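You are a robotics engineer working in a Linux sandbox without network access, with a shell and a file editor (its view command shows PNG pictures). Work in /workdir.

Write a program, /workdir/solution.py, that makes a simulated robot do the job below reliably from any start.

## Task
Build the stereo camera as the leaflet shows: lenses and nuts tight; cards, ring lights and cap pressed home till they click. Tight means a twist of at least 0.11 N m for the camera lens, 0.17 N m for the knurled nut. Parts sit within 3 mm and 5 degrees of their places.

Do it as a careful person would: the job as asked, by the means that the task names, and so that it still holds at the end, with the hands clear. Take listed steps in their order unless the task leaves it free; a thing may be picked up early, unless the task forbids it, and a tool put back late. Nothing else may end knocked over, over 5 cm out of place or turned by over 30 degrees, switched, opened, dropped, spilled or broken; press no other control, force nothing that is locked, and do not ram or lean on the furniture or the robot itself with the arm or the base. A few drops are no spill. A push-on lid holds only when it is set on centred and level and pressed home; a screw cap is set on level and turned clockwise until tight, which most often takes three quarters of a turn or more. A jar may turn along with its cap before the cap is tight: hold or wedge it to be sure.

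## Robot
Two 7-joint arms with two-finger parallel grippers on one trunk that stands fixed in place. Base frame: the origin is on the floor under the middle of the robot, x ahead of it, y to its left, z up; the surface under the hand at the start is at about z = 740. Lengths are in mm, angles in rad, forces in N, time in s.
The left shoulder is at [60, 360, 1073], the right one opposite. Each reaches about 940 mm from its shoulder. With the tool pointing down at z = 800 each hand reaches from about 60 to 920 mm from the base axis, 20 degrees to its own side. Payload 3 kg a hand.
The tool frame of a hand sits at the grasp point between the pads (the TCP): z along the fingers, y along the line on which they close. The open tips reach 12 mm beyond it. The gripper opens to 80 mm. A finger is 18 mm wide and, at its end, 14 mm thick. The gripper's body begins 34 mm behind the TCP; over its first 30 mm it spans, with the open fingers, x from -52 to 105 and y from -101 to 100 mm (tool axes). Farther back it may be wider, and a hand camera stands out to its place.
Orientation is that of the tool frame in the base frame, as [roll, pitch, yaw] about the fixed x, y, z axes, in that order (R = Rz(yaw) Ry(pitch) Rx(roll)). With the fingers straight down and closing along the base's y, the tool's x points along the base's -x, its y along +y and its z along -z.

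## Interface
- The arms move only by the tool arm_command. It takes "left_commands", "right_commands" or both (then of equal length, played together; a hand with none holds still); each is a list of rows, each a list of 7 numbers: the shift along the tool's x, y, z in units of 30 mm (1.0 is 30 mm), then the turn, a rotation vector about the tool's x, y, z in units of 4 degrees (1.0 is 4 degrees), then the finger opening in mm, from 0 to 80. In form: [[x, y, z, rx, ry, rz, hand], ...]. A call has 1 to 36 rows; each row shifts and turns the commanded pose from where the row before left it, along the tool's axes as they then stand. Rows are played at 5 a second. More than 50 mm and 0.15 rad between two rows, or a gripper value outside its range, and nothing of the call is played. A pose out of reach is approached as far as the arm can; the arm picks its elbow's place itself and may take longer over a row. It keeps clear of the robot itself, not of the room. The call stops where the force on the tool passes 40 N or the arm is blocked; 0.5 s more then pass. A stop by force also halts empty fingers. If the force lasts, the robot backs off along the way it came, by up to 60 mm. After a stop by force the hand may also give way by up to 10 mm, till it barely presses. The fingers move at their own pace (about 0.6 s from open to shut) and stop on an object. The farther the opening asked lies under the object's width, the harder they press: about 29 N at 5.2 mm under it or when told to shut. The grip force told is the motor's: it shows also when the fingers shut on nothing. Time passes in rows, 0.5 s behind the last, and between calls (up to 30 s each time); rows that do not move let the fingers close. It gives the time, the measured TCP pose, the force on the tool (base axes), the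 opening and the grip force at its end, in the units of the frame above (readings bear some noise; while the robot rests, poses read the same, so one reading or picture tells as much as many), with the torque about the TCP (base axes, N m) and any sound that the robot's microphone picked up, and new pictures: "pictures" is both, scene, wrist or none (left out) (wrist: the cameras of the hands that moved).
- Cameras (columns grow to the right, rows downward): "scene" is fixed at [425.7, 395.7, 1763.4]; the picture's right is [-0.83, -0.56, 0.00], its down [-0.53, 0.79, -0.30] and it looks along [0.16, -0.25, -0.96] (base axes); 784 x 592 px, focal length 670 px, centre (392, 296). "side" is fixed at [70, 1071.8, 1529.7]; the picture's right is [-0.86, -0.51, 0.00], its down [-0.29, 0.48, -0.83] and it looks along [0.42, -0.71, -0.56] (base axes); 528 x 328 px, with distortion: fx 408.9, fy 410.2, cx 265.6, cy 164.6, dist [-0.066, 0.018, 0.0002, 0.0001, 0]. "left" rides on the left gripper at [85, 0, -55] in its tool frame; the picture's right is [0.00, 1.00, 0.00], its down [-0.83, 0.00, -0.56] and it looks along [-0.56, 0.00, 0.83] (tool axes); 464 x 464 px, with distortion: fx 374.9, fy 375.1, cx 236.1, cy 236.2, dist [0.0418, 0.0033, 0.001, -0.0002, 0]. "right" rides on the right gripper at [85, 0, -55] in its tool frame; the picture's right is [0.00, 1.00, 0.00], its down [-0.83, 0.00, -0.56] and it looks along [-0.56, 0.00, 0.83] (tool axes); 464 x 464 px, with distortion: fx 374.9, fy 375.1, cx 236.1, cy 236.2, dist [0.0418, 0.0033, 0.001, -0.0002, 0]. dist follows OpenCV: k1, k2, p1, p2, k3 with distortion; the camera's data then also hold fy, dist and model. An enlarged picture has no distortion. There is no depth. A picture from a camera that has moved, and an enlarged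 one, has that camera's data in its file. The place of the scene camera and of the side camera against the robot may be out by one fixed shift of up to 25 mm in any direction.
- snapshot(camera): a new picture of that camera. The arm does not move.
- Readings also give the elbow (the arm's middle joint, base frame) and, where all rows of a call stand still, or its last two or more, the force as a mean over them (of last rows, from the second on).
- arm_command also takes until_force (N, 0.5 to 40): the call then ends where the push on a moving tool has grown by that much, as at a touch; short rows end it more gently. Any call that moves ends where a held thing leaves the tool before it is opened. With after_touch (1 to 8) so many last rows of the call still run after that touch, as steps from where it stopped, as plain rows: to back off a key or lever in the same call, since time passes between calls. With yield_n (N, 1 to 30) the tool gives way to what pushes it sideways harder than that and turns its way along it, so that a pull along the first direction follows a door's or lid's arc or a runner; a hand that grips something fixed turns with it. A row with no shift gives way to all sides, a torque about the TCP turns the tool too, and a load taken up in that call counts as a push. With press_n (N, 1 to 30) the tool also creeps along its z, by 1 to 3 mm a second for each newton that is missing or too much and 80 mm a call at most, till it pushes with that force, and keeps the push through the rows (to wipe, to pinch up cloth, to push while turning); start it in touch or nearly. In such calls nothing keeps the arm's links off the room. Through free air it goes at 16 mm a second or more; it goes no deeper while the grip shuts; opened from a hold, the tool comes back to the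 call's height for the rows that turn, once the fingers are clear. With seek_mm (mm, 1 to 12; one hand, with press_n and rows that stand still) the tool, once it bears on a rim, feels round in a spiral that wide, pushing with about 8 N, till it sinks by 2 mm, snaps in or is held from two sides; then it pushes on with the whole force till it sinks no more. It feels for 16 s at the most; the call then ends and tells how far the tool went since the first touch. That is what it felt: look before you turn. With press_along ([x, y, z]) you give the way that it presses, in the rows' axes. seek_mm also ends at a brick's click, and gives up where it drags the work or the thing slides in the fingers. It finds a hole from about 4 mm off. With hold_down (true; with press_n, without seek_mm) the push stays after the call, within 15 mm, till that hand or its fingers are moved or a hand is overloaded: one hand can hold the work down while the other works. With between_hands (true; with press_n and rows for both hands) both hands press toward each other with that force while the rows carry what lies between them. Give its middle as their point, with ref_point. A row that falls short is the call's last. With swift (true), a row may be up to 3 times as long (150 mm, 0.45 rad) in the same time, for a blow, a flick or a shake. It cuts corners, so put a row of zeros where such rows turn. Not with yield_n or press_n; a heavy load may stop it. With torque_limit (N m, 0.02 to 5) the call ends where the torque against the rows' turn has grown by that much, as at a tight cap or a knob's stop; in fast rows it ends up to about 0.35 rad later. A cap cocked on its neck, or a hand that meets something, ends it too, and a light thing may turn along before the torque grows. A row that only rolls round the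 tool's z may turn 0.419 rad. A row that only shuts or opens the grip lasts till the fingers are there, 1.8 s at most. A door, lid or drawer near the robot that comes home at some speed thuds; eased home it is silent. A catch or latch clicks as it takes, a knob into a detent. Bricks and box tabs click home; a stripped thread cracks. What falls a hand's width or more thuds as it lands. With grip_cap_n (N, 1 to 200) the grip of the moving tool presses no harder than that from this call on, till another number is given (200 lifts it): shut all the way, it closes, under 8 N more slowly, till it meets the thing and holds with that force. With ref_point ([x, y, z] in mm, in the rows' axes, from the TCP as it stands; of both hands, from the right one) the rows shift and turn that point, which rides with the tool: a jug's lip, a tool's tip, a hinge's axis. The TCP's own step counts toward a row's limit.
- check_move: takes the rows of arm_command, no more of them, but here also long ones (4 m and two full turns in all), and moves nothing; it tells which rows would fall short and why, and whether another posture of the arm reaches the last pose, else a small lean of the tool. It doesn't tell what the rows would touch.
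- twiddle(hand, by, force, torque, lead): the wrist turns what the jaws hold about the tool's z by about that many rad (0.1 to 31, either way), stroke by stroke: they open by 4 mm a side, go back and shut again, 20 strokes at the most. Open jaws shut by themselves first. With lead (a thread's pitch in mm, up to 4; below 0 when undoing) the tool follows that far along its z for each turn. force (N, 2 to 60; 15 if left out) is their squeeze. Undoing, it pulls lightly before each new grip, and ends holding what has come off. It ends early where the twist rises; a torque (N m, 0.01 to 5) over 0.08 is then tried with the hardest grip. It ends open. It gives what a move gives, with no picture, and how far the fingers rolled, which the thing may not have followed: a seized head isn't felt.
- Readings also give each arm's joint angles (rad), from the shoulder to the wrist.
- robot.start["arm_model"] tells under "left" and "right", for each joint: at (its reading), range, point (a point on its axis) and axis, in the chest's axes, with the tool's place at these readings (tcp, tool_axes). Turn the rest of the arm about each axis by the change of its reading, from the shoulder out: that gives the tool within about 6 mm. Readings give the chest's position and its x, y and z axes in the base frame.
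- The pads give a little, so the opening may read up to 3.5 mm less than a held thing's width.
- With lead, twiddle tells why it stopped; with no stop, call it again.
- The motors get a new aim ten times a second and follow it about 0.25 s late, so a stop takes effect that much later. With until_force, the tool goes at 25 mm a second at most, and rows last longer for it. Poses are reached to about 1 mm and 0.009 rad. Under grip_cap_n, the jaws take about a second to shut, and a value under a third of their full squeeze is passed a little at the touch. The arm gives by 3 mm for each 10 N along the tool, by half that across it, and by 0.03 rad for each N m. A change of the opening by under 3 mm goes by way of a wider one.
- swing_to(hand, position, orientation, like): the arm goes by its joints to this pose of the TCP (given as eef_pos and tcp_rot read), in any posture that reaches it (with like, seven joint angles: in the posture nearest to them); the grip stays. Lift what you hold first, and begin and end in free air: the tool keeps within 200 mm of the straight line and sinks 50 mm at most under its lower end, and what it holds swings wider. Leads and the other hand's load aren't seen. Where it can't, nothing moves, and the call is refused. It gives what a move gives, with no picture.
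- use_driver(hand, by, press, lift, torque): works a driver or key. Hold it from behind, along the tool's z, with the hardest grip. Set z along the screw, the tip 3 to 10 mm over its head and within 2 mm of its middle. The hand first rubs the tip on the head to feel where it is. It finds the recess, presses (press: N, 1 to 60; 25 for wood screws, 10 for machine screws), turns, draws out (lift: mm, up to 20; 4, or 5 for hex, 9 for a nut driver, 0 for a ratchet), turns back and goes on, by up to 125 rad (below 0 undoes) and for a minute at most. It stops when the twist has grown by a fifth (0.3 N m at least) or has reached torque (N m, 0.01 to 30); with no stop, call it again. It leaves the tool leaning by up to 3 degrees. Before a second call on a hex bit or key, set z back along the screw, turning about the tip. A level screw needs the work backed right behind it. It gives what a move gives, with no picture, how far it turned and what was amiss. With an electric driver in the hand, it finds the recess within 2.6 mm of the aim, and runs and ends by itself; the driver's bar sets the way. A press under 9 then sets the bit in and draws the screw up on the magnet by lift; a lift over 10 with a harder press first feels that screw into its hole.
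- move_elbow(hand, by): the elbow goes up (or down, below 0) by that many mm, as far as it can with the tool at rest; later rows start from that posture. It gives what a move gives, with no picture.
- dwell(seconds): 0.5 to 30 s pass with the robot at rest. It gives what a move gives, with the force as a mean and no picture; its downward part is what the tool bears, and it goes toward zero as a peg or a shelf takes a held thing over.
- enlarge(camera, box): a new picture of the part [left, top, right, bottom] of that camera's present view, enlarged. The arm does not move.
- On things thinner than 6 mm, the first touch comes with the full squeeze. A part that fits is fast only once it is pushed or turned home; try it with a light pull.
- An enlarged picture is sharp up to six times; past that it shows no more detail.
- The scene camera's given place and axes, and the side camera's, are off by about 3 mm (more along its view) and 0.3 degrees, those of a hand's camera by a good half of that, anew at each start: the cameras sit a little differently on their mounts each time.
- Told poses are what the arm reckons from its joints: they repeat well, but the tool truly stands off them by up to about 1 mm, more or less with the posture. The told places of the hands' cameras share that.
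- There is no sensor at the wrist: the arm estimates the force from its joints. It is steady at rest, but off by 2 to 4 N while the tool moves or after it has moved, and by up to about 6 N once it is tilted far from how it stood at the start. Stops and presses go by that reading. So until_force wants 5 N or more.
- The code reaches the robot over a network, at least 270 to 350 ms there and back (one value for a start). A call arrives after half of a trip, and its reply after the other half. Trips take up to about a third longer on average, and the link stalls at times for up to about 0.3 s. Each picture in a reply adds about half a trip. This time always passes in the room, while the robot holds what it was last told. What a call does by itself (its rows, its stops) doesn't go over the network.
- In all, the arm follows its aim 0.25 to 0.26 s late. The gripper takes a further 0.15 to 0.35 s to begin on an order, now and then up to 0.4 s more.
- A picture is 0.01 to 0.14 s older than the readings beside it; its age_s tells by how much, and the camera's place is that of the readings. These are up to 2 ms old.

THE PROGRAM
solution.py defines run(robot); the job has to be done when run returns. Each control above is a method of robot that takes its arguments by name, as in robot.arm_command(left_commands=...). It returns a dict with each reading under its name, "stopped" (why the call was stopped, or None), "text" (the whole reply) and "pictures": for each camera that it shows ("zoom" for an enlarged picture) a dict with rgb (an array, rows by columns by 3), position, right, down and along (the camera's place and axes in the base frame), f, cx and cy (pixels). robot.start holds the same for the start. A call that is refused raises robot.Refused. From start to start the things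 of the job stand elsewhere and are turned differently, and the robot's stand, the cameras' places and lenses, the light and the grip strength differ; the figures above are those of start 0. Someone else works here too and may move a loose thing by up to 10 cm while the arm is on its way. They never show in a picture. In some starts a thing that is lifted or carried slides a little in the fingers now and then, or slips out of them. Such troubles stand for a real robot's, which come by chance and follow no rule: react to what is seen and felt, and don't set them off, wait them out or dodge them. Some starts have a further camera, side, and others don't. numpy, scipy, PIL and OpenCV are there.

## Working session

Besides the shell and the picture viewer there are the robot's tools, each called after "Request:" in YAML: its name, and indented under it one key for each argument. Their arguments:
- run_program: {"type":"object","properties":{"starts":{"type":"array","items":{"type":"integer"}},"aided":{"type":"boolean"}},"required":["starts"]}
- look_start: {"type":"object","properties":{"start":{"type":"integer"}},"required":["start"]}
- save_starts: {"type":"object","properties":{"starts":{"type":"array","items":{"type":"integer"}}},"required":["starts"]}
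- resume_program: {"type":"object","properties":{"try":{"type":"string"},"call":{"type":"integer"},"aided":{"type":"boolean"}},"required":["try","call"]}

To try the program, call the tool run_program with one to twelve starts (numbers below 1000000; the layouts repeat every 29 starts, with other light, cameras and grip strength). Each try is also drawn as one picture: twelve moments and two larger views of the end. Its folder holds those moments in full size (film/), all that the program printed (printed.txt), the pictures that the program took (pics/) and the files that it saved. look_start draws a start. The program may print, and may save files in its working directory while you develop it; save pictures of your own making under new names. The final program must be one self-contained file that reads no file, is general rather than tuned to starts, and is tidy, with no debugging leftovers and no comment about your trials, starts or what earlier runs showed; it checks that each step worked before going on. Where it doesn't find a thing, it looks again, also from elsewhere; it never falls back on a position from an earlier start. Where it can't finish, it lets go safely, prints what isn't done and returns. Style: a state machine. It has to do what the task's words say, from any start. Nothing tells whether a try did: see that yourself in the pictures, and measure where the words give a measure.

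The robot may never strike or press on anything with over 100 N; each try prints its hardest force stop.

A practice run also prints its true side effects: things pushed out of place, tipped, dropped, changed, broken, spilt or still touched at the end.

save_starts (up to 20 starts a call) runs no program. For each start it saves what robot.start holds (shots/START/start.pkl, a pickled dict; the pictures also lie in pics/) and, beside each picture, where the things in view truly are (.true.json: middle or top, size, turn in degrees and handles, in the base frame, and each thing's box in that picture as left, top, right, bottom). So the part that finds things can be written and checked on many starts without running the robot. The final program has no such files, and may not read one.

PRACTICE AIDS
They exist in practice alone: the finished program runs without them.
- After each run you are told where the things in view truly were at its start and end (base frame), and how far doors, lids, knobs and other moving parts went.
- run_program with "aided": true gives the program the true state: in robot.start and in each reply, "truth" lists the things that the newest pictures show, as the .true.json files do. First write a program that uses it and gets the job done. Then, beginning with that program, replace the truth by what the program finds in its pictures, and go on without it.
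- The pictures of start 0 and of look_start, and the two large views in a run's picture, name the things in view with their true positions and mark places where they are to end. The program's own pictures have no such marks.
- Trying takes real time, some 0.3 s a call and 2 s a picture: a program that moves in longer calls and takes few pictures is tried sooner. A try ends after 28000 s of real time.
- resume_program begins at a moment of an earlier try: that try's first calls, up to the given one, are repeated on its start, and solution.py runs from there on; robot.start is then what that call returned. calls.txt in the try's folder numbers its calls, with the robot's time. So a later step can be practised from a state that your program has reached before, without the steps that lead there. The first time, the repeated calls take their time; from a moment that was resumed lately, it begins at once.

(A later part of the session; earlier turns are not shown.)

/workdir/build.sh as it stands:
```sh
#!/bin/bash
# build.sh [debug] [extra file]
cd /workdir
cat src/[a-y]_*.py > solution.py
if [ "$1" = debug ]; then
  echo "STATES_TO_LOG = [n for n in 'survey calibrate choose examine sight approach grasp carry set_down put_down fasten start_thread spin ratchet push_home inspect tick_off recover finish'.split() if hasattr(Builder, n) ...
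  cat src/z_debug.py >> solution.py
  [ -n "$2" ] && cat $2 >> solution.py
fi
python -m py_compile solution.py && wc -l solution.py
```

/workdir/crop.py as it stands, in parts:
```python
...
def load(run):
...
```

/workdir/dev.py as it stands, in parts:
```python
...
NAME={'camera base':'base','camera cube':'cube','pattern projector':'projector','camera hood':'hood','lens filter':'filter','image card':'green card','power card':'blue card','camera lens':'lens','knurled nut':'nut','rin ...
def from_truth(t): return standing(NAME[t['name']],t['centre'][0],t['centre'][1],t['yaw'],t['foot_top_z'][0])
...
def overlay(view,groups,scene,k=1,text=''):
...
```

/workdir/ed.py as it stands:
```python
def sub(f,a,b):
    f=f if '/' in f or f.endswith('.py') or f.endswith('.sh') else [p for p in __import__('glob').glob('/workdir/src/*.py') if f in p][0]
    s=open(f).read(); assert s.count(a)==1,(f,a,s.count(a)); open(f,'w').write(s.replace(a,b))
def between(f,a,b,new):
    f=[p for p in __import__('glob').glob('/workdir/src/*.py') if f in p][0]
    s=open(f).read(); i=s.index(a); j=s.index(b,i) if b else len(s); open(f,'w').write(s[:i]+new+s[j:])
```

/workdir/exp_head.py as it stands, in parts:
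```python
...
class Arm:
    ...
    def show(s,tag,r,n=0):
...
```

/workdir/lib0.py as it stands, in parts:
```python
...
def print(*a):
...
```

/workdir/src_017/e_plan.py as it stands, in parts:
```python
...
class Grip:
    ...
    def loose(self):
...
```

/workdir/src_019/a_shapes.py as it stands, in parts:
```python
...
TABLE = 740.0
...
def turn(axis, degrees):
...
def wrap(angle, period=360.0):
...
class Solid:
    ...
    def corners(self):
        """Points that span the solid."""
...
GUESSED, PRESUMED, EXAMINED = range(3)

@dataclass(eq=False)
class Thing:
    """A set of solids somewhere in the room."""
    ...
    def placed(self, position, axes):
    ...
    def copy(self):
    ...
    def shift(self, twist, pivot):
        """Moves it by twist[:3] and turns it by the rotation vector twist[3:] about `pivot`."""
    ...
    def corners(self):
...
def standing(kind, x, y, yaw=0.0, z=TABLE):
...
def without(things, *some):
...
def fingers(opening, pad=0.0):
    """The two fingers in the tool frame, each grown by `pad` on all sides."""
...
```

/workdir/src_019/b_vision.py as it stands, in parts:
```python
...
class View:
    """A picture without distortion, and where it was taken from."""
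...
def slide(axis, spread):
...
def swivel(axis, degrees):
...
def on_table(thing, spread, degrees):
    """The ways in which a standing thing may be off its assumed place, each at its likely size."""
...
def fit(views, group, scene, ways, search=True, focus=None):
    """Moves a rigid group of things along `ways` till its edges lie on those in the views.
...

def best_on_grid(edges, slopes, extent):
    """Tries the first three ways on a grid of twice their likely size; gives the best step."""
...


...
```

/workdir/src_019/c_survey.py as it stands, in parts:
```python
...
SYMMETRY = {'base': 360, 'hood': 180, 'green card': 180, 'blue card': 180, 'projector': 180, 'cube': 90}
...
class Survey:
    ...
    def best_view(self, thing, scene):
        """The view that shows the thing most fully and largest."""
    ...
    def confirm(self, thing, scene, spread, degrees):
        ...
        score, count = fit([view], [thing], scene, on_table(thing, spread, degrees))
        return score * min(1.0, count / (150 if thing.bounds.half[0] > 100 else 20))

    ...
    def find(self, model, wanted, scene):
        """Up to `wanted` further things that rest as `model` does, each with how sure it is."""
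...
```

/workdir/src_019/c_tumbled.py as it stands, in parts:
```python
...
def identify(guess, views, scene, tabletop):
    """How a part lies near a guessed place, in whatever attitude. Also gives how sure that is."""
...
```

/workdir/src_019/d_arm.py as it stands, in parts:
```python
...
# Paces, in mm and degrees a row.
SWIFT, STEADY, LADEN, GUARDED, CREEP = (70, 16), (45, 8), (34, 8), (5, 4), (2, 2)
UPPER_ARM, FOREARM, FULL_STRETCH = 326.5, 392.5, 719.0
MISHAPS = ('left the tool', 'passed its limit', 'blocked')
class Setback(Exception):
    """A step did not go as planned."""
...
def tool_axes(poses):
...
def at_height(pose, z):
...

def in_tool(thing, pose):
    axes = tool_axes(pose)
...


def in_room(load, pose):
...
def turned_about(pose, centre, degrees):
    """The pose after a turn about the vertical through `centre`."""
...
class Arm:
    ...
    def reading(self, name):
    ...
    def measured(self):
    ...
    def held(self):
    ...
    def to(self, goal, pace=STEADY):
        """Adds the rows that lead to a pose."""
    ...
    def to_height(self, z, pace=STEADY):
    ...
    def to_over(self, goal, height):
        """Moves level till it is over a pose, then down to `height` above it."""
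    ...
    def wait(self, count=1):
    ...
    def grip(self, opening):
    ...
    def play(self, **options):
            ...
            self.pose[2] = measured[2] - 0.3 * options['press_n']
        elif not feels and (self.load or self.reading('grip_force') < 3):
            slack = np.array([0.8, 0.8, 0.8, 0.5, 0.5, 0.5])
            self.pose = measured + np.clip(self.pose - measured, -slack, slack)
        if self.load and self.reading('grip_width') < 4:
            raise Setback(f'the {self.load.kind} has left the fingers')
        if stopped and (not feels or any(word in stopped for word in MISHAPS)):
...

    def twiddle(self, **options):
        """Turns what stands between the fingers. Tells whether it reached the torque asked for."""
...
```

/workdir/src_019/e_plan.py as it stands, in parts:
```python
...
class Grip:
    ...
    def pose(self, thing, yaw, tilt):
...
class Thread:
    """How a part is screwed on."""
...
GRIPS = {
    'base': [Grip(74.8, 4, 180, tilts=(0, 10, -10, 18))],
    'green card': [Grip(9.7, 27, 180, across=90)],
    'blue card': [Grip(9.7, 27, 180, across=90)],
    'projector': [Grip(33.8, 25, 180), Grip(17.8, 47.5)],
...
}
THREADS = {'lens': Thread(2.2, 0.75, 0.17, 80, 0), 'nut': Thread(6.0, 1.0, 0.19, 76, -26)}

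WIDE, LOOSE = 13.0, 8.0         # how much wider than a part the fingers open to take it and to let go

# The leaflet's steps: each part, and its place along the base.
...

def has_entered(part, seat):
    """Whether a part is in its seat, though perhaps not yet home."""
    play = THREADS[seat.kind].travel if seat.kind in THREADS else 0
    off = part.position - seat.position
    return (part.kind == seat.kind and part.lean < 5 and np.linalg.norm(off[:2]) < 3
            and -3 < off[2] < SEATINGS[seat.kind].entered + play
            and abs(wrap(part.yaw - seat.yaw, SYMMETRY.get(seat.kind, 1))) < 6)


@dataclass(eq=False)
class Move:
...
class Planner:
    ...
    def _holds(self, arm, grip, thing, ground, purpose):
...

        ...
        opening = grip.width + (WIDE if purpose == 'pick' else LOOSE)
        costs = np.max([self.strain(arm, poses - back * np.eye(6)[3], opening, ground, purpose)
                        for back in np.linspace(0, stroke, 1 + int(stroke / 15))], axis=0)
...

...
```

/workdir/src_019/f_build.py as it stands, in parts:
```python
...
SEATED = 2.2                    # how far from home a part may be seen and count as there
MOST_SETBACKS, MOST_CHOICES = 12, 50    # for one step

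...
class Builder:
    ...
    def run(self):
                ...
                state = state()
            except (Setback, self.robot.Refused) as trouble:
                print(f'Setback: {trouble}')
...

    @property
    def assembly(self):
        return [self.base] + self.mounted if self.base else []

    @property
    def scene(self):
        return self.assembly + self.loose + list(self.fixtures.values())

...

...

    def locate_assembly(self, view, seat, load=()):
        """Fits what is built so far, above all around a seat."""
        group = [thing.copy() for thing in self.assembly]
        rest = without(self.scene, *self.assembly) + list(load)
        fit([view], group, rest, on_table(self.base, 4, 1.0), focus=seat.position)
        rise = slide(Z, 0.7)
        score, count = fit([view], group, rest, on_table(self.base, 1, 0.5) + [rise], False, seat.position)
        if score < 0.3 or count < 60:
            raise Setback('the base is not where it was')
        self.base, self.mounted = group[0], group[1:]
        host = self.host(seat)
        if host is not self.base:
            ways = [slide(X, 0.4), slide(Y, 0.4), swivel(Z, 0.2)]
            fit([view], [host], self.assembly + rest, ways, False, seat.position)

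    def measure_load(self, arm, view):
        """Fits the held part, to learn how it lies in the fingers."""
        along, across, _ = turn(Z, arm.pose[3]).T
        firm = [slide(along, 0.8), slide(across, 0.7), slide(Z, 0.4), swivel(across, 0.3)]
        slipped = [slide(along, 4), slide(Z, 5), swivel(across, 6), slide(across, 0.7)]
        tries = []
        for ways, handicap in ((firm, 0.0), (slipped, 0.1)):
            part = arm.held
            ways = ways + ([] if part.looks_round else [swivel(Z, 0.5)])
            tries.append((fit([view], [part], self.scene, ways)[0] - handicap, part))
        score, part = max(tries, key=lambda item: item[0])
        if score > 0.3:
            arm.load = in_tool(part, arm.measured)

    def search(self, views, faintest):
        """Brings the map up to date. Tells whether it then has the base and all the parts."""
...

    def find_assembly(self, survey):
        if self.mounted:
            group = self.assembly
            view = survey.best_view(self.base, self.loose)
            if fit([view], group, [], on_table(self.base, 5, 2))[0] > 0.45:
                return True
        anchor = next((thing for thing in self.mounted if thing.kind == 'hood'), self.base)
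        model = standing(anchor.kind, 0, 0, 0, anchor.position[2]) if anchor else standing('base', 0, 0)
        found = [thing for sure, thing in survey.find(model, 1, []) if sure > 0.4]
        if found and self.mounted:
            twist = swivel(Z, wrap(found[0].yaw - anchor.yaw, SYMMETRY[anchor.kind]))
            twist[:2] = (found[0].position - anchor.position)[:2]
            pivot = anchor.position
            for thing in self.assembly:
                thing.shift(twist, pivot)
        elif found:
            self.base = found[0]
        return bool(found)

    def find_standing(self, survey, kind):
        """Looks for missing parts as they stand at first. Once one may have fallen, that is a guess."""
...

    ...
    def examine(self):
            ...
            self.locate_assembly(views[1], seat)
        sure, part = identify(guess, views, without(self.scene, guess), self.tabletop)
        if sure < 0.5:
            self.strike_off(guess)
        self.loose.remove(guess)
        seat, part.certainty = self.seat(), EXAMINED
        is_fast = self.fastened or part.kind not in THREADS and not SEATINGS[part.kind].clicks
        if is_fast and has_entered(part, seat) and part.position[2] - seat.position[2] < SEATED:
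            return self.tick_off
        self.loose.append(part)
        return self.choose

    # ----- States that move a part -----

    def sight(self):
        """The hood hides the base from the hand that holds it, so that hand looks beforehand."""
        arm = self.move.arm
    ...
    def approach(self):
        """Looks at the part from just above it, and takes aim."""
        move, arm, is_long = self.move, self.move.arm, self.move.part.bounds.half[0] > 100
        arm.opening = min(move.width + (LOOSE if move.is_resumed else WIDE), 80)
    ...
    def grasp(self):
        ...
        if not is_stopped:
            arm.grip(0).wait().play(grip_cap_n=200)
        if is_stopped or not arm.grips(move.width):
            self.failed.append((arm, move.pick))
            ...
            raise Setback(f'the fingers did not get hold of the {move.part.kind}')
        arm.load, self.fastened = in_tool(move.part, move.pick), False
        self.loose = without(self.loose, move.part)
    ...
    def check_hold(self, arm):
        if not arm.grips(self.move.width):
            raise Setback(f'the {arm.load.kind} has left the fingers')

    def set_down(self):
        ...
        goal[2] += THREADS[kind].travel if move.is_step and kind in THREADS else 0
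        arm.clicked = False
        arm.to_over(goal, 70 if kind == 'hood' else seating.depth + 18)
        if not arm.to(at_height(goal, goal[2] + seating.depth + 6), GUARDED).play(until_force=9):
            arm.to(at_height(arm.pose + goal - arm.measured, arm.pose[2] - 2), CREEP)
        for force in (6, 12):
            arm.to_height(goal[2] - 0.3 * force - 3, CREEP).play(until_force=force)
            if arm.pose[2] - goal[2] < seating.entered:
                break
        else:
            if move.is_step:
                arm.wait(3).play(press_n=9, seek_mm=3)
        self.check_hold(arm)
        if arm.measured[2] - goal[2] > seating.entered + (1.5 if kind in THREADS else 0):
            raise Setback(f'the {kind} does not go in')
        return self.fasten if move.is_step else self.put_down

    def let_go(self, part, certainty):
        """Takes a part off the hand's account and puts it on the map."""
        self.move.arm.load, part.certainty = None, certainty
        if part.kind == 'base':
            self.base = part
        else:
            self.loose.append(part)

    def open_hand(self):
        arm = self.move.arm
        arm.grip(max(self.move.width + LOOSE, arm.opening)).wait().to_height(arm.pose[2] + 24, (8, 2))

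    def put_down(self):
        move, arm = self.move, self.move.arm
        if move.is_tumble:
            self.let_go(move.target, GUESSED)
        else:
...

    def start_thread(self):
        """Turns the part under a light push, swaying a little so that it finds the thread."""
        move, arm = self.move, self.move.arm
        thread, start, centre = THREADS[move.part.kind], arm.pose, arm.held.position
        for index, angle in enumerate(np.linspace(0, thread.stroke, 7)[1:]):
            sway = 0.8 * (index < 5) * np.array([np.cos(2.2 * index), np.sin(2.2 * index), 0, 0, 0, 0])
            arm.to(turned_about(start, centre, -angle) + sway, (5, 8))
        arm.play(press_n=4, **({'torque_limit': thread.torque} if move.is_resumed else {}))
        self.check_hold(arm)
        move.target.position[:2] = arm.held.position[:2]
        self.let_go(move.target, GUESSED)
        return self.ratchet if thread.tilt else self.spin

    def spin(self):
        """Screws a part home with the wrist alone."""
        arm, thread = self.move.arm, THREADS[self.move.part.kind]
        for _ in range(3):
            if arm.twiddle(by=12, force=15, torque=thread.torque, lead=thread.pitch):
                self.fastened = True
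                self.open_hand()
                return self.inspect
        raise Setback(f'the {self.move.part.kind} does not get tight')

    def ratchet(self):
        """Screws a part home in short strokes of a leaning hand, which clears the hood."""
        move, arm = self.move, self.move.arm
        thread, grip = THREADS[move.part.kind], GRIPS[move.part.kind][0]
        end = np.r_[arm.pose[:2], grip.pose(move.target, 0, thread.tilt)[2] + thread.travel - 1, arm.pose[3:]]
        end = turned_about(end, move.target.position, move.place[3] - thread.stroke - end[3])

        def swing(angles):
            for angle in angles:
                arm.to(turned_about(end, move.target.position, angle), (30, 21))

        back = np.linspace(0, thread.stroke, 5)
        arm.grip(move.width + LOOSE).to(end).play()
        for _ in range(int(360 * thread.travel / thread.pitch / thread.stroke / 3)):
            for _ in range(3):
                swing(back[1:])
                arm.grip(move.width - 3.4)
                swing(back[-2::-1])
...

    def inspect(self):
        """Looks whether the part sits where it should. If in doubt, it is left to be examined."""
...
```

```bash
cd /workdir && cat > /tmp/e1.py <<'EOF'
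import sys; sys.path.insert(0, '/workdir')
from ed import sub, between
sub('b_vision', '''def best_on_grid(''', '''def best_fit(views, group, scene, trials, focus=None):
    """Fits copies of a group, once for each trial: a twist to start from, the ways, a handicap."""
    results = []
    for twist, ways, handicap in trials:
        copies = [thing.copy() for thing in group]
        for thing in copies:
            thing.shift(twist + np.zeros(6), group[0].position)
        score, count = fit(views, copies, scene, ways, True, focus)
        results.append((score * min(1.0, count / 25) - handicap, copies))
    return max(results, key=lambda result: result[0])


def best_on_grid(''')

sub('d_arm', '''SWIFT, STEADY, LADEN, GUARDED, CREEP = (70, 16), (45, 8), (34, 8), (5, 4), (2, 2)
''', '''SWIFT, STEADY, LADEN, GUARDED, CREEP = (70, 16), (45, 8), (34, 8), (5, 4), (2, 1.5)
STROKE = (30, 21)
''')
sub('d_arm', '''        elif not feels and (self.load or self.reading('grip_force') < 3):
''', '''        elif not feels:
''')
sub('d_arm', '''        if self.load and self.reading('grip_width') < 4:
''', '''        if self.load and (self.reading('grip_width') < 4 or self.reading('grip_force') < 3):
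''')
sub('d_arm', '''def in_tool(thing, pose):''', '''def screwed(pose, degrees):
    """The pose after a clockwise turn about the vertical through the TCP."""
    return pose - degrees * np.eye(6)[3]


def in_tool(thing, pose):''')

sub('e_plan', '''WIDE, LOOSE = 13.0, 8.0         # how much wider than a part the fingers open to take it and to let go
''', '''# The opening asked for, less a part's width. A part that slips from a gentle hold is not shot away.
WIDE, LOOSE, GENTLE, SNUG, FIRM = 13.0, 8.0, -3.4, -5.5, -11.0
''')
sub('e_plan', "'nut': Thread(6.0, 1.0, 0.19, 76, -26)", "'nut': Thread(6.0, 1.0, 0.17, 76, -26)")
between('e_plan', 'def has_entered', '@dataclass(eq=False)\nclass Move', '''def has_entered(part, seat):
    """Whether a part is in its seat, though perhaps not yet home."""
    play, lean, offset = (THREADS[seat.kind].travel, 15, 5) if seat.kind in THREADS else (0, 5, 3)
    off = part.position - seat.position
    return (part.kind == seat.kind and part.lean < lean and np.linalg.norm(off[:2]) < offset
            and -3 < off[2] < SEATINGS[seat.kind].entered + play
            and abs(wrap(part.yaw - seat.yaw, SYMMETRY.get(seat.kind, 1))) < 6)


''')
sub('e_plan', '''    @property
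    def is_on_the_spot(self):''', '''    @property
    def squeeze(self):
        return FIRM if self.part.is_long else SNUG if self.part.lean > 4 else GENTLE

    @property
    def is_on_the_spot(self):''')
sub('e_plan', "self.strain(arm, poses - back * np.eye(6)[3], opening, ground, purpose)", "self.strain(arm, screwed(poses, back), opening, ground, purpose)")
sub('a_shapes', '''    @property
    def is_round(self):
        return all(''', '''    @property
    def is_long(self):
        return self.bounds.half[0] > 100

    @property
    def is_round(self):
        return all(''')
sub('c_survey', "(150 if thing.bounds.half[0] > 100 else 20)", "(150 if thing.is_long else 20)")

between('f_build', '    def locate_assembly', '    def search(', '''    def locate_assembly(self, view, seat, load=()):
        """Fits what is built so far, above all around a seat."""
        level = slide(Z, TABLE - self.base.position[2])
        rest = without(self.scene, *self.assembly) + list(load)
        trials = [(level, on_table(self.base, 4, 1), 0), (level, on_table(self.base, 10, 3), 0.05)]
        _, group = best_fit([view], self.assembly, rest, trials, seat.position)
        ways = on_table(self.base, 1, 0.5) + [slide(Z, 0.7)]
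        score, count = fit([view], group, rest, ways, False, seat.position)
        if score < 0.35 or count < 60:
            raise Setback('the base is not where it was')
        self.base, *self.mounted = group
        host = self.host(seat)
        if host is not self.base:
            ways = [slide(X, 0.4), slide(Y, 0.4), swivel(Z, 0.2)]
            fit([view], [host], self.assembly + rest, ways, False, seat.position)

    def measure_load(self, arm, view):
        """Fits the held part, to learn how it lies in the fingers, in which it may have slid."""
        part, (along, across, _) = arm.held, turn(Z, arm.pose[3]).T
        spin = [] if part.looks_round else [swivel(Z, 0.5)]
        firm = [slide(along, 0.8), slide(across, 0.7), slide(Z, 0.4), swivel(across, 0.3)]
        slid = [slide(along, 4), slide(Z, 3), swivel(across, 5), slide(across, 0.7)]
        overlap = part.corners()[:, 2].max() - arm.pose[2] + 12
        trials = [(0, firm + spin, 0)] + [(slide(Z, -drop), slid + spin, 0.12)
                                          for drop in np.arange(3, min(overlap, 20) + 4, 9)]
        score, (part,) = best_fit([view], [part], self.scene, trials)
        if score > 0.3:
            arm.load = in_tool(part, arm.measured)

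''')
between('f_build', '    def find_assembly', '    def find_standing', '''    def find_assembly(self, survey):
        """Looks for what is built so far, both where it was and where its colours show."""
        anchor = next((thing for thing in self.mounted if thing.kind == 'hood'), self.base)
        model = standing(anchor.kind, 0, 0, 0, anchor.position[2]) if anchor else standing('base', 0, 0)
        found = [thing for sure, thing in survey.find(model, 1, []) if sure > 0.4]
        if not self.mounted:
            self.base = found[0] if found else self.base
            return bool(found)
        views = {survey.best_view(thing, self.loose) for thing in [anchor] + found}
        twists = [np.r_[(thing.position - anchor.position)[:2], 0, 0, 0, 0]
                  + swivel(Z, wrap(thing.yaw - anchor.yaw, SYMMETRY[anchor.kind]))
                  for thing in [anchor] + found]
        score, group = best_fit(list(views), self.assembly, [],
                                [(twist, on_table(anchor, 5, 2), 0) for twist in twists])
        if score > 0.35:
            self.base, *self.mounted = group
        return score > 0.35

''')
sub('f_build', "MOST_SETBACKS, MOST_CHOICES = 12, 50", "MOST_SETBACKS, MOST_CHOICES = 16, 50")
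sub('f_build', "except (Setback, self.robot.Refused) as trouble:", "except (Setback, self.robot.Refused, ValueError) as trouble:")
between('f_build', '''        sure, part = identify(guess''', '    # ----- States that move a part', '''        sure, part = identify(guess, views, without(self.scene, guess), self.tabletop)
        seat = self.seat()
        if sure < (0.35 if has_entered(part, seat) else 0.5):
            self.strike_off(guess)
        self.loose.remove(guess)
        if has_entered(part, seat):
            is_fast = self.fastened or part.kind not in THREADS and not SEATINGS[part.kind].clicks
            if is_fast and part.position[2] - seat.position[2] < SEATED:
                return self.tick_off
            part = seat.placed([*seat.position[:2], part.position[2]], seat.axes)
        part.certainty = EXAMINED
        self.loose.append(part)
        return self.choose

''')
sub('f_build', "move, arm, is_long = self.move, self.move.arm, self.move.part.bounds.half[0] > 100", "move, arm, is_long = self.move, self.move.arm, self.move.part.is_long")
sub('f_build', "            arm.grip(0).wait().play(grip_cap_n=200)\n", "            arm.grip(move.width + (FIRM if move.is_resumed else move.squeeze))\n            arm.wait().play(grip_cap_n=200)\n")
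sub('f_build', "arm.load, self.fastened = in_tool(move.part, move.pick), False", "arm.load, self.fastened = in_tool(move.part, at_height(move.pick, arm.measured[2])), False")
sub('f_build', "raise Setback(f'the {arm.load.kind} has left the fingers')", "raise Setback(f'the {self.move.part.kind} has left the fingers')")
between('f_build', '        arm.clicked = False\n', '    def let_go', '''        arm.clicked = False
        arm.to_over(goal, 70 if kind == 'hood' else seating.depth + 24)
        if is_slotted:
            arm.grip(move.width + FIRM).play()
        if not arm.to(at_height(goal, goal[2] + seating.depth + 6), GUARDED).play(until_force=9):
            arm.to(at_height(arm.pose + goal - arm.measured, arm.pose[2] - 2), CREEP)

        def is_in():
            return arm.clicked or arm.measured[2] - goal[2] < seating.entered

        for force in (6, 12):
            arm.to_height(goal[2] - 0.3 * force - 3, CREEP).play(until_force=force)
            if is_in():
                break
        if move.is_step and not is_in():
            self.feel_for_opening(arm)
        self.check_hold(arm)
        if not is_in():
            raise Setback(f'the {kind} does not go in')
        return self.fasten if move.is_step else self.put_down

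    def feel_for_opening(self, arm):
        """Stirs a part on the rim. For a thread, the push must be too light to drag the base."""
        if arm.load.kind not in THREADS:
            arm.wait(3).play(press_n=9, seek_mm=3)
            return
        centre = arm.pose
        for phase in np.linspace(0, np.pi, 30):
            arm.to(centre + 2 * np.sin(phase) * slide([np.cos(8 * phase), np.sin(8 * phase), 0], 1))
        arm.wait(3).play(press_n=3)

''')
between('f_build', '    def start_thread', '    def inspect', '''    def start_thread(self):
        """Turns the part under a light push, swaying a little so that it finds the thread."""
        move, arm = self.move, self.move.arm
        thread, start, centre = THREADS[move.part.kind], arm.pose, arm.held.position
        for index, angle in enumerate(np.linspace(0, thread.stroke, 7)[1:]):
            sway = slide([np.cos(2.2 * index), np.sin(2.2 * index), 0], 0.8 * (index < 5))
            arm.to(turned_about(start, centre, -angle) + sway, (5, 8))
        arm.play(press_n=4, **({'torque_limit': thread.torque} if move.is_resumed else {}))
        self.check_hold(arm)
        move.target.position[:2] = arm.held.position[:2]
        self.let_go(move.target, GUESSED)
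        move.place = GRIPS[move.part.kind][0].pose(move.target, move.place[3], thread.tilt)
        move.place[2] += thread.travel - 1
        arm.grip(move.width + LOOSE).to(screwed(move.place, thread.stroke)).play()
        return self.ratchet if thread.tilt else self.spin

    def spin(self):
        """Screws a part home with the wrist alone."""
        arm, thread = self.move.arm, THREADS[self.move.part.kind]
        for _ in range(3):
            if arm.twiddle(by=12, force=15, torque=thread.torque, lead=thread.pitch):
                self.fastened = True
                self.open_hand()
                return self.inspect
        raise Setback(f'the {self.move.part.kind} does not get tight')

    def ratchet(self):
        """Runs a part down its thread in short strokes of a leaning hand, which clears the hood."""
        move, arm, thread = self.move, self.move.arm, THREADS[self.move.part.kind]
        turns = (move.part.position[2] - move.target.position[2] if move.is_resumed
                 else thread.travel) / thread.pitch
        for _ in range(int(360 * turns / thread.stroke / 3)):
            for _ in range(3):
                arm.grip(move.width + LOOSE).to(move.place, STROKE).grip(move.width + GENTLE)
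                arm.to(screwed(move.place, thread.stroke), STROKE).wait()
            arm.play(swift=True)
            self.check_hold(arm)
        return self.tighten

    def tighten(self):
        """Goes on in firm strokes that begin slowly, till twice running one meets the full twist."""
        move, arm, thread = self.move, self.move.arm, THREADS[self.move.part.kind]
        was_tight = False
        for _ in range(20):
            arm.grip(move.width + LOOSE).to(move.place, STROKE).wait().play(swift=True)
            arm.grip(0).wait().play(grip_cap_n=31)
            self.check_hold(arm)
            is_tight = arm.to(screwed(move.place, 21), CREEP).wait().play(torque_limit=thread.torque)
            arm.to(screwed(move.place, 36 if is_tight else thread.stroke), GUARDED).wait().play()
            if is_tight and was_tight:
                self.fastened = True
                self.open_hand()
                return self.inspect
            was_tight = is_tight
        raise Setback(f'the {move.part.kind} does not get tight')

''')
EOF
python /tmp/e1.py && sed -i 's/start_thread spin ratchet push_home/start_thread spin ratchet tighten push_home/' build.sh && ./build.sh debug && cat dev.py | head -40 && grep -n "def open_hand" -A4 src/f_build.py
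```

```text
2319 solution.py
import pickle,sys,glob,time
import numpy as np,cv2
from mont import mont
for f in sorted(glob.glob('/workdir/src/[a-y]_*.py')): exec(compile(open(f).read(),f,'exec'))
NAME={'camera base':'base','camera cube':'cube','pattern projector':'projector','camera hood':'hood','lens filter':'filter','image card':'green card','power card':'blue card','camera lens':'lens','knurled nut':'nut','ring light':'ring light','projector cap':'cap'}
def from_truth(t): return standing(NAME[t['name']],t['centre'][0],t['centre'][1],t['yaw'],t['foot_top_z'][0])
def R5(q): return Rotation.from_euler('ZXY',[q[3],0,180+q[4]],degrees=True).as_matrix()
def dataset(s):
    d=pickle.load(open('/workdir/runs/009_start%s/data.pkl'%s,'rb'))
    things=[from_truth(t) for t in d['truth'].values()]
    return things,[(tag,h,View(p,Thing('hand',np.array(q[:3]),R5(q),fingers(80,1)+HAND_BODY[:1]))) for tag,h,q,p in d['pics']]
def overlay(view,groups,scene,k=1,text=''):
    im=cv2.resize(view.rgb[:,:,::-1],None,fx=k,fy=k,interpolation=cv2.INTER_CUBIC)
    for g in groups:
        e=Edges(view,g if isinstance(g,list) else [g],scene,3.0)
        if not len(e.points): continue
        o,w=e.nearest(1.5*e.tolerance); px=view.project(e.points)[0]
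        for p,a,b in zip(px,o,w):
            cv2.circle(im,tuple(np.rint(((p+.5)*k-.5)*16).astype(int)),16,(0,255,0) if b>.5 and abs(a)<1.3*e.tolerance else (255,0,255),-1,cv2.LINE_AA,4)
    cv2.putText(im,text,(4,18),0,.55,(0,255,255),2); return im
426:    def open_hand(self):
427-        arm = self.move.arm
428-        arm.grip(max(self.move.width + LOOSE, arm.opening)).wait().to_height(arm.pose[2] + 24, (8, 2))
429-
430-    def put_down(self):
```

```bash
cd /workdir && cat > /tmp/e2.py <<'EOF'
import sys; sys.path.insert(0, '/workdir')
from ed import sub, between
sub('f_build', "            arm.grip(move.width + (FIRM if move.is_resumed else move.squeeze))\n            arm.wait().play(grip_cap_n=200)\n", "            arm.grip(move.width + move.squeeze).wait().play(grip_cap_n=200)\n")
sub('f_build', "            arm.to_height(home - 8, CREEP).play(until_force=18)", "            arm.grip(move.width + FIRM).to_height(home - 8, CREEP).play(until_force=18)")
sub('f_build', "arm.play(press_n=4, **({'torque_limit': thread.torque} if move.is_resumed else {}))", "arm.play(press_n=4)")
sub('f_build', "height = 16 - Ground(self.scene)", "height = (24 if arm.load else 16) - Ground(self.scene)")
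EOF
python /tmp/e2.py && cat > t12.py <<'EOF'
from dev import *
import re, ast, types
def views_of(run):
    out = []
    for v in pickle.load(open('runs/%s/views.pkl' % run, 'rb')):
        def make(v=v):
            view = View(dict(rgb=cv2.imdecode(v[2], 1), f=v[3], cx=v[4][0], cy=v[4][1], position=v[5], right=v[6][:, 0], down=v[6][:, 1], along=v[6][:, 2]), Thing('hand', v[7][:3], tool_axes(v[7]), fingers(v[8], 1)))
            return view, v[7], v[9]
        out.append(make)
    return out
vec = lambda p, l: np.array(ast.literal_eval(re.search(p + r' (\[.*?\])', l).group(1)))
if __name__ == '__main__':
  stats = {}
  for run in sys.argv[1:]:
    V = views_of(run); L = open('runs/%s/log.txt' % run).read().split('\n')
    for i, l in enumerate(L):
        if l.startswith('   plan'): plan = l
        if 'grip_\': 200' in l: pickz = ast.literal_eval(re.search(r'\} (\[.*?\])', l).group(1))[2]
        if 'fit measure_load' in l and L[i-1].startswith('   look') and 'truth' in l and 'tumble' not in plan:
            view, pose, T = V[int(L[i-1].split()[1])]()
            kind = re.search(r'measure_load (.*?) 1 score', l).group(1)
            at = vec(' at', l) - vec('moved', l); yaw = float(re.search(r'\] (\S+) truth', l).group(1))
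            at[2] -= pickz - ast.literal_eval(re.search(r'(\[.*?\])', plan).group(1))[2]
            t = vec('truth', l); foot = float(l.split()[-1])
            arm = types.SimpleNamespace(pose=pose, measured=pose, held=standing(kind, *at[:2], yaw, at[2]), load=None)
            b = types.SimpleNamespace(scene=[from_truth(x) for x in T if x['name'] in NAME and x['centre'] != t.tolist() and x['tilt'] < 3])
            got = []
            def spy(*a, _f=best_fit, **k):
                r = _f(*a, **k); got.append(r[0]); return r
            real, globals()['best_fit'] = best_fit, spy
            import dev; dev.best_fit = spy
            Builder.measure_load(b, arm, view); dev.best_fit = globals()['best_fit'] = real
            p = in_room(arm.load, pose) if arm.load else arm.held
            stats.setdefault(kind, []).append([got[0], p.position[2] - foot, p.lean])
            if abs(p.position[2] - foot) > 2 or p.lean > 1.5 or abs(at[2] - foot) > 2.5 or got[0] < .35:
                print(run, L[i-1].split()[1], kind, 'score %.2f' % got[0], 'prior dz %.1f' % (at[2] - foot), 'now dz %.1f' % (p.position[2] - foot), 'lean %.1f' % p.lean, re.search(r'tilt \d+', l).group(0), 'moved', (p.position - at).round(1))
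  for k, s in stats.items(): s = np.array(s); print(k, len(s), 'score min/med', s[:, 0].min().round(2), np.median(s[:, 0]).round(2), 'dz med/sd', np.median(s[:, 1]).round(2), s[:, 1].std().round(2))
EOF
export OMP_NUM_THREADS=1; time python t12.py $(cd runs; ls -d 019_*)
```

```text
019_start11 38 hood score 0.13 prior dz 0.4 now dz 0.4 lean 0.0 tilt 0 moved [0. 0. 0.]
019_start11 73 ring light score 0.70 prior dz 0.0 now dz 2.8 lean 0.5 tilt 0 moved [-0.4  0.5  2.8]
019_start13 16 blue card score 0.86 prior dz 0.6 now dz -2.0 lean 1.2 tilt 0 moved [-0.4 -0.9 -2.6]
019_start15 58 cube score 0.80 prior dz 17.5 now dz 0.1 lean 1.6 tilt 0 moved [  0.4  -9.  -17.4]
019_start15 67 hood score 0.80 prior dz -0.1 now dz -0.8 lean 1.5 tilt 0 moved [ 1.2  0.7 -0.7]
019_start8 16 blue card score 0.88 prior dz 0.4 now dz -8.6 lean 1.6 tilt 1 moved [-7.2  0.2 -9. ]
019_start9 13 green card score 0.82 prior dz 21.7 now dz 0.3 lean 0.8 tilt 4 moved [  0.5   0.8 -21.4]
019_start9 14 green card score 0.50 prior dz 17.5 now dz 17.5 lean 0.0 tilt 3 moved [-0.   0.2 -0. ]
019_start9 15 green card score 0.42 prior dz 17.1 now dz 17.1 lean 0.0 tilt 4 moved [ 0.   0.1 -0. ]
019_start9 16 green card score 0.44 prior dz 17.5 now dz 17.5 lean 0.0 tilt 4 moved [-0.1  0.7 -0. ]
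019_start9 17 green card score 0.72 prior dz 17.5 now dz 1.0 lean 0.7 tilt 2 moved [ -3.   -0.5 -16.4]
019_start9 18 green card score 0.81 prior dz 16.9 now dz 0.0 lean 0.1 tilt 1 moved [ -1.8  -0.1 -16.9]
019_start9 19 green card score 0.86 prior dz 5.6 now dz 5.6 lean 0.0 tilt 1 moved [ 0.3  0.1 -0. ]
019_start9 49 green card score 0.79 prior dz 2.1 now dz 2.1 lean 0.0 tilt 0 moved [ 0.6  0.7 -0. ]
hood 19 score min/med 0.13 0.95 dz med/sd 0.33 0.59
green card 19 score min/med 0.42 0.92 dz med/sd 0.31 6.23
blue card 12 score min/med 0.82 0.89 dz med/sd 0.06 2.5
projector 13 score min/med 0.89 0.98 dz med/sd 0.31 0.44
cube 25 score min/med 0.8 0.92 dz med/sd 0.28 0.39
lens 27 score min/med 0.51 0.69 dz med/sd 0.23 0.43
nut 28 score min/med 0.39 0.63 dz med/sd 0.15 0.39
filter 20 score min/med 0.87 0.96 dz med/sd 0.07 0.29
ring light 20 score min/med 0.63 0.81 dz med/sd 0.56 0.61
cap 10 score min/med 0.48 0.74 dz med/sd -0.52 0.53
base 1 score min/med 0.91 0.91 dz med/sd 0.48 0.0
real	0m29.788s
user	0m25.776s
sys	0m0.502s
```

```bash
cd /workdir && cat > /tmp/v1.py <<'EOF'
import sys; sys.path.insert(0,'/workdir')
from t12 import *
ims=[]
for run,k in (('019_start8',16),('019_start13',16),('019_start9',13),('019_start9',16),('019_start11',73),('019_start11',38)):
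    view,pose,T=views_of(run)[k]()
    L=open('runs/%s/log.txt'%run).read().split('\n'); i=[i for i,l in enumerate(L) if l.startswith('   look %d '%k)][0]; l=L[i+1]
    print(run,k,l[20:130],'\n     ',L[i+2][20:130])
    kind = re.search(r'measure_load (.*?) 1 score', l).group(1)
    at = vec(' at', l); yaw = float(re.search(r'\] (\S+) truth', l).group(1))
    im=overlay(view,[standing(kind,*at[:2],yaw,at[2])],[],1,run[4:]+' %d'%k)
    h,w=im.shape[:2]; ims.append(cv2.resize(im[int(.15*h):int(.85*h),int(.15*w):int(.85*w)],(420,420)))
cv2.imwrite('v/a.png',np.vstack([np.hstack(ims[:3]),np.hstack(ims[3:])]))
EOF
python /tmp/v1.py
```

```text
019_start8 16 ad blue card 1 score 0.71 n 48 moved [-0.53, -0.35, 0.04] [0.0, 0.0, -0.06] at [612.51, -181.78, 833.46] -94.0 
      ad blue card 1 score 1.00 n 44 moved [-3.12, -0.22, -0.88] [0.03, 0.36, -0.08] at [609.91, -181.65, 832.54] -9
019_start13 16 ad blue card 1 score 0.84 n 49 moved [0.76, -0.51, -0.11] [0.0, -0.0, -0.11] at [600.79, 0.01, 832.09] -72.9 t 
      ad blue card 1 score 0.98 n 51 moved [0.26, -0.66, -1.15] [-0.39, 1.25, -0.11] at [600.29, -0.15, 831.05] -72.
019_start9 13 ad green card 1 score 0.61 n 59 moved [0.06, 0.72, -0.0] [-0.0, 0.0, -0.16] at [725.86, 140.7, 831.9] 91.0 tru 
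      ad green card 1 score 0.58 n 57 moved [0.98, 0.76, 0.15] [0.0, 0.07, -0.13] at [726.78, 140.74, 832.05] 91.0 t
019_start9 16 ad green card 1 score 0.41 n 59 moved [-0.06, 0.61, -0.0] [0.0, -0.0, -0.1] at [777.49, 410.93, 831.69] 89.9 t 
      ad green card 1 score 0.44 n 72 moved [-8.22, 0.94, -8.54] [-0.0, 2.02, -0.16] at [769.33, 411.26, 823.15] 89.
019_start11 73 ad ring light 1 score 0.56 n 210 moved [0.53, -0.96, 1.22] [-0.13, -0.07, 0.0] at [734.44, 120.23, 861.22] -30 
      ad ring light 1 score 0.82 n 199 moved [-0.5, 0.74, 2.98] [0.36, 0.2, -0.0] at [733.41, 121.93, 862.98] -30.4 
019_start11 38 ad hood 1 score 0.13 n 92 moved [0.01, 0.04, 0.02] [0.03, 0.06, -0.05] at [699.53, 424.46, 831.99] 94.8 truth  
      ad hood 1 score 0.38 n 95 moved [-3.94, 1.88, 3.09] [2.22, 4.75, -0.07] at [695.57, 426.3, 835.06] 94.6 truth 
```

View /workdir/v/a.png

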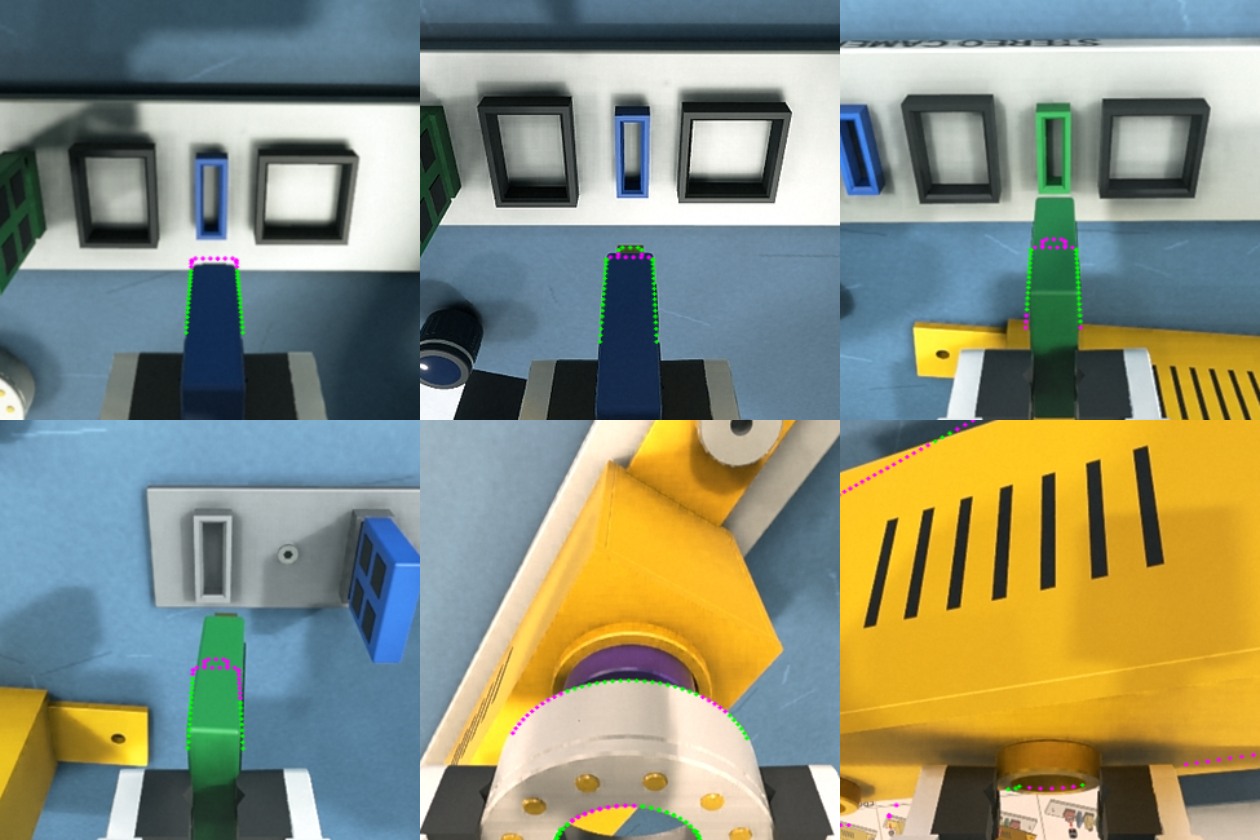

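```bash
cd /workdir && cat > /tmp/e3.py <<'EOF'
import sys; sys.path.insert(0, '/workdir')
from ed import sub, between
between('f_build', '    def measure_load', '    def search(', '''    def measure_load(self, arm, view):
        """Fits the held part, to learn how it lies in the fingers, in which it may have slid."""
        part, (along, across, _) = arm.held, turn(Z, arm.pose[3]).T

        def trial(drop, sideways, upward, degrees, handicap):
            ways = [slide(along, sideways), slide(Z, upward), swivel(across, degrees), slide(across, 0.7)]
            return slide(Z, -drop), ways + ([] if part.looks_round else [swivel(Z, 0.5)]), handicap

        trials = [trial(0, 0.8, 0.4, 0.3, 0), trial(0, 2, 0.7, 2, 0.1)]
        for drop in np.arange(6, min(part.corners()[:, 2].max() - arm.pose[2] + 18, 27), 9):
            trials += [trial(drop, 1, 2.5, 3, 0.15), trial(drop, 4, 2.5, 6, 0.25)]
        score, (part,) = best_fit([view], [part], self.scene, trials)
        if score > 0.3:
            arm.load = in_tool(part, arm.measured)

''')
EOF
python /tmp/e3.py; export OMP_NUM_THREADS=1; time python t12.py $(cd runs; ls -d 019_*)
```

```text
019_start11 38 hood score 0.16 prior dz 0.4 now dz 0.4 lean 0.0 tilt 0 moved [0. 0. 0.]
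019_start15 58 cube score 0.66 prior dz 17.5 now dz 0.5 lean 1.8 tilt 0 moved [  0.4  -8.1 -16.9]
019_start15 67 hood score 0.81 prior dz -0.1 now dz -0.6 lean 1.6 tilt 0 moved [ 1.   0.4 -0.5]
019_start9 13 green card score 0.80 prior dz 21.7 now dz 0.3 lean 0.1 tilt 4 moved [  0.6   0.8 -21.4]
019_start9 14 green card score 0.50 prior dz 17.5 now dz 17.5 lean 0.0 tilt 3 moved [-0.   0.2 -0. ]
019_start9 15 green card score 0.42 prior dz 17.1 now dz 17.1 lean 0.0 tilt 4 moved [ 0.   0.1 -0. ]
019_start9 16 green card score 0.44 prior dz 17.5 now dz 17.5 lean 0.0 tilt 4 moved [-0.1  0.7 -0. ]
019_start9 17 green card score 0.66 prior dz 17.5 now dz -0.8 lean 0.3 tilt 2 moved [ -0.9  -0.5 -18.3]
019_start9 18 green card score 0.77 prior dz 16.9 now dz -1.2 lean 0.0 tilt 1 moved [ -0.7  -0.1 -18.1]
019_start9 19 green card score 0.86 prior dz 5.6 now dz 5.6 lean 0.0 tilt 1 moved [ 0.3  0.1 -0. ]
019_start9 49 green card score 0.79 prior dz 2.1 now dz 2.1 lean 0.0 tilt 0 moved [ 0.6  0.7 -0. ]
hood 19 score min/med 0.16 0.95 dz med/sd 0.36 0.56
green card 19 score min/med 0.42 0.92 dz med/sd 0.27 6.32
blue card 12 score min/med 0.78 0.9 dz med/sd 0.42 0.26
projector 13 score min/med 0.89 0.98 dz med/sd 0.31 0.44
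cube 25 score min/med 0.66 0.92 dz med/sd 0.29 0.39
lens 27 score min/med 0.51 0.69 dz med/sd 0.23 0.41
nut 28 score min/med 0.39 0.63 dz med/sd 0.15 0.4
filter 20 score min/med 0.87 0.96 dz med/sd 0.07 0.29
ring light 20 score min/med 0.63 0.81 dz med/sd 0.56 0.45
cap 10 score min/med 0.48 0.74 dz med/sd -0.0 0.27
base 1 score min/med 0.91 0.91 dz med/sd 0.48 0.0
real	0m54.340s
user	0m52.313s
sys	0m0.186s
```

```bash
cd /workdir && ./build.sh debug && export OMP_NUM_THREADS=1 && time python fake.py 2 drop:3,move:filter 2>&1 | tail -12 | cut -c1-200; grep -c . log.txt; grep -E "^(!!|end)" log.txt | cut -c1-300 | head
```

```text
2320 solution.py
  File "/workdir/solution.py", line 2149, in spin
    if arm.twiddle(by=12, force=15, torque=thread.torque, lead=thread.pitch):
       ~~~~~~~~~~~^^^^^^^^^^^^^^^^^^^^^^^^^^^^^^^^^^^^^^^^^^^^^^^^^^^^^^^^^^
  File "/workdir/solution.py", line 1102, in twiddle
    self.reply = self.robot.twiddle(hand=self.side, **options)
                 ~~~~~~~~~~~~~~~~~~^^^^^^^^^^^^^^^^^^^^^^^^^^^
  File "/workdir/solution.py", line 2259, in call
    out = getattr(s.r, name)(**k); CALLS[0] += 1
  File "/workdir/fake.py", line 32, in twiddle
    t=s.held[hand]; s.t+=40; t.position[2]=TABLE+SEATINGS[t.kind].height; s.held[hand]=None; s.w[hand]=45
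                                                          ^^^^^^
AttributeError: 'NoneType' object has no attribute 'kind'
real	0m53.273s
user	0m50.648s
sys	0m0.955s
grep: log.txt: No such file or directory
grep: log.txt: No such file or directory
```

```bash
cd /workdir && cat fake.py | cut -c1-260
```

```text
"""Offline stand-in for the robot: kinematics, crude contact, own renderer. Smoke tests only."""
import sys,os,pickle,json,glob,runpy,numpy as np,cv2
from scipy.spatial.transform import Rotation
os.makedirs('/tmp/fk%s'%sys.argv[1],exist_ok=True); os.chdir('/tmp/fk%s'%sys.argv[1])
M=runpy.run_path('/workdir/solution.py'); globals().update({k:v for k,v in M.items() if not k.startswith('__')})
class Robot:
    class Refused(Exception): pass
    def __init__(s,n,events=''):
        T={}
        for f in glob.glob(f'/workdir/shots/{n}/pics/*.true.json'):
            for t in json.load(open(f))['things']: T[(t['name'],tuple(t['centre']))]=t
        s.things=[standing(NAME[t['name']],*t['centre'][:2],t['yaw'],t['foot_top_z'][0]) for t in T.values()]
        hood=s.get('hood')
        s.fixed=[standing('holder',*np.mean([t.position[:2] for t in s.things if 'card' in t.kind],0),90),
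                 leaflet_board((max(925,hood.position[0]+95,*[t.position[0]+80 for t in s.things if abs(t.position[1]-hood.position[1])<230]),hood.position[1]),0,410)]
        s.start=pickle.load(open('/workdir/shots/0/start.pkl','rb')); s.t=0; s.events=events.split(','); s.seated=[]
        s.p={h:np.array(s.start[h+'_eef_pos']) for h in('left','right')}; s.R={h:tool_axes(np.zeros(6)) for h in s.p}
        s.w={h:80. for h in s.p}; s.held={h:None for h in s.p}; s.tz=0; s.picks=0
    def get(s,k): return [t for t in s.things if t.kind==k][0]
    def support(s,t):
        b=s.get('base')
        for st in STEPS:
            if st[0]==t.kind and t is not b:
                q=nominal_seat(b,st)
                if np.linalg.norm(q.position[:2]-t.position[:2])<2: return q.position[2]+(THREADS[t.kind].travel if t.kind in THREADS else 0),True
        if 'card' in t.kind and s.fixed[0].distance(np.array([[*t.position[:2],742]]))[0]<0: return 745,False
        g=Ground([o for o in s.things+s.fixed if o is not t]); return g.heights[g.cells(t.outline())].max(),False
    def q7(s,h):
        sh=np.array([60,360 if h=='left' else -360]); b=np.degrees(np.arctan2(*(s.p[h][:2]-sh)[::-1]))
        y=pose_from(s.p[h],s.R[h],b-(45 if h=='left' else -45))[3]; return float(np.radians(y-b))*(1 if h=='left' else -1)
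    def twiddle(s,hand,**k):
        t=s.held[hand]; s.t+=40; t.position[2]=TABLE+SEATINGS[t.kind].height; s.held[hand]=None; s.w[hand]=45
        r=s.reply('stopped: the twist at the wrist rose to the torque asked for'); r['fingers rolled']=1; r['strokes']=1; return r
    def reply(s,stopped=None,text=''):
        r={'stopped':stopped,'text':text,'t':round(s.t,1)}
        for h in s.p:
            r.update({h+'_eef_pos':s.p[h].round(1).tolist(),h+'_tcp_rot':Rotation.from_matrix(s.R[h]).as_euler('xyz').round(3).tolist(),h+'_grip_width':s.w[h],h+'_grip_force':25*bool(s.held[h]),h+'_joint angles':[0]*6+[s.q7(h)],h+'_wrist_force':[0,0,0],h+'_wri
        return r
    def arm_command(s,left_commands=None,right_commands=None,swift=False,**k):
        h='left' if left_commands else 'right'; rows=left_commands or right_commands; s.t+=.9
        assert len(rows)<=36 and not(swift and 'press_n' in k); json.dumps([rows,k])
        for r in rows:
            d,a=np.linalg.norm(r[:3])*30,np.radians(np.linalg.norm(r[3:6])*4); m=3 if swift else 1
            if d>50*m or a>.15*m: raise AssertionError('row too long %s'%r)
        for r in rows:
            s.t+=.2; p0,R0=s.p[h],s.R[h]; s.p[h]=p0+R0@np.array(r[:3])*30; s.R[h]=R0@Rotation.from_rotvec(np.array(r[3:6])*4,degrees=True).as_matrix()
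            t=s.held[h]
            if t and r[6]>s.w[h]:
                s.held[h]=None; s.tz=0
                if t not in s.seated:
                    t.position[2],ok=s.support(t)
                    if ok: s.seated.append(t)
                t=None
            if not t:
                for o in s.things:
                    for g in GRIPS[o.kind]:
                        e=(o.position+[0,0,g.tips+13]-s.p[h])
                        if np.linalg.norm(e[:2])<6 and abs(e[2])<(9 if o.kind=='nut' else 4) and r[6]<g.width<=s.w[h]:
                            s.held[h]=o; s.w[h]=g.width; s.picks+=o not in s.seated; s.t+=.6
                if not s.held[h]: s.w[h]=r[6]
                for ev in s.events:
                    if ev.startswith('move:'):
                        o=s.get(ev[5:])
                        if np.linalg.norm(o.middle-s.p[h])<200: o.position=o.position+[-20,-75,0]; s.events.remove(ev); log('FAKE moved',ev)
            elif t in s.seated:
                if t.kind in THREADS:
                    t.spun=getattr(t,'spun',0)-Rotation.from_matrix(s.R[h]@R0.T).as_rotvec(degrees=True)[2]; th=THREADS[t.kind]
                    deg=360*th.travel/th.pitch; t.position[2]=TABLE+SEATINGS[t.kind].height+th.travel*max(0,1-t.spun/deg)
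                    if t.spun>deg and 'torque_limit' in k: return s.reply('the torque grew by the amount asked')
            else:
                D=s.R[h]@R0.T; t.position=s.p[h]+D@(t.position-p0); t.axes=D@t.axes
                if 'drop:%d'%s.picks in s.events and t.position[2]>790:
                    s.events.remove('drop:%d'%s.picks); t.position[2]=s.support(t)[0]; s.held[h]=None; s.w[h]=0; log('FAKE dropped'); return s.reply('the held thing left the tool')
                if s.p[h][2]<p0[2]-.01:
                    z,ok=s.support(t)
                    if t.position[2]<z:
                        s.p[h][2]+=z-t.position[2]; t.position[2]=z
                        return s.reply('force asked','heard: snap' if ok and k.get('until_force',0)>12 else '')
        return s.reply()
    def check_move(s,**k): return {'text':'fine'}
    def dwell(s,seconds): s.t+=seconds; return s.reply()
    def enlarge(s,camera,box):
        h=camera; R=s.R[h]; s.t+=.5
        pic=dict(rgb=np.zeros((464,464,3),np.uint8),f=375.,cx=232.,cy=232.,position=s.p[h]+R@[85,0,-55],right=R@[0,1,0],down=R@unit(np.array([-.83,0,-.56])),along=R@unit(np.array([-.56,0,.83])))
        v=View(pic,Thing('hand',s.p[h],R,fingers(s.w[h]))); px=np.dstack(np.meshgrid(np.arange(464.),np.arange(464.))).reshape(-1,2)
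        c,d=v.render(px,s.things+s.fixed); P=v.eye+v.rays(px)*d[:,None]
        c[(c==0)&((P[:,0]<390)|(P[:,1]<-560)|(P[:,1]>830))]=COLOURS.index('grey')
        pic['rgb']=cv2.GaussianBlur(np.array(list(PALETTE.values()),np.uint8)[c].reshape(464,464,3),(0,0),.6)
        return {'pictures':{'zoom':pic},'text':'','stopped':None}
r=Robot(int(sys.argv[1]),sys.argv[2] if len(sys.argv)>2 else ''); M['run'](r)
print('seated',len(r.seated),'t',r.t)
```

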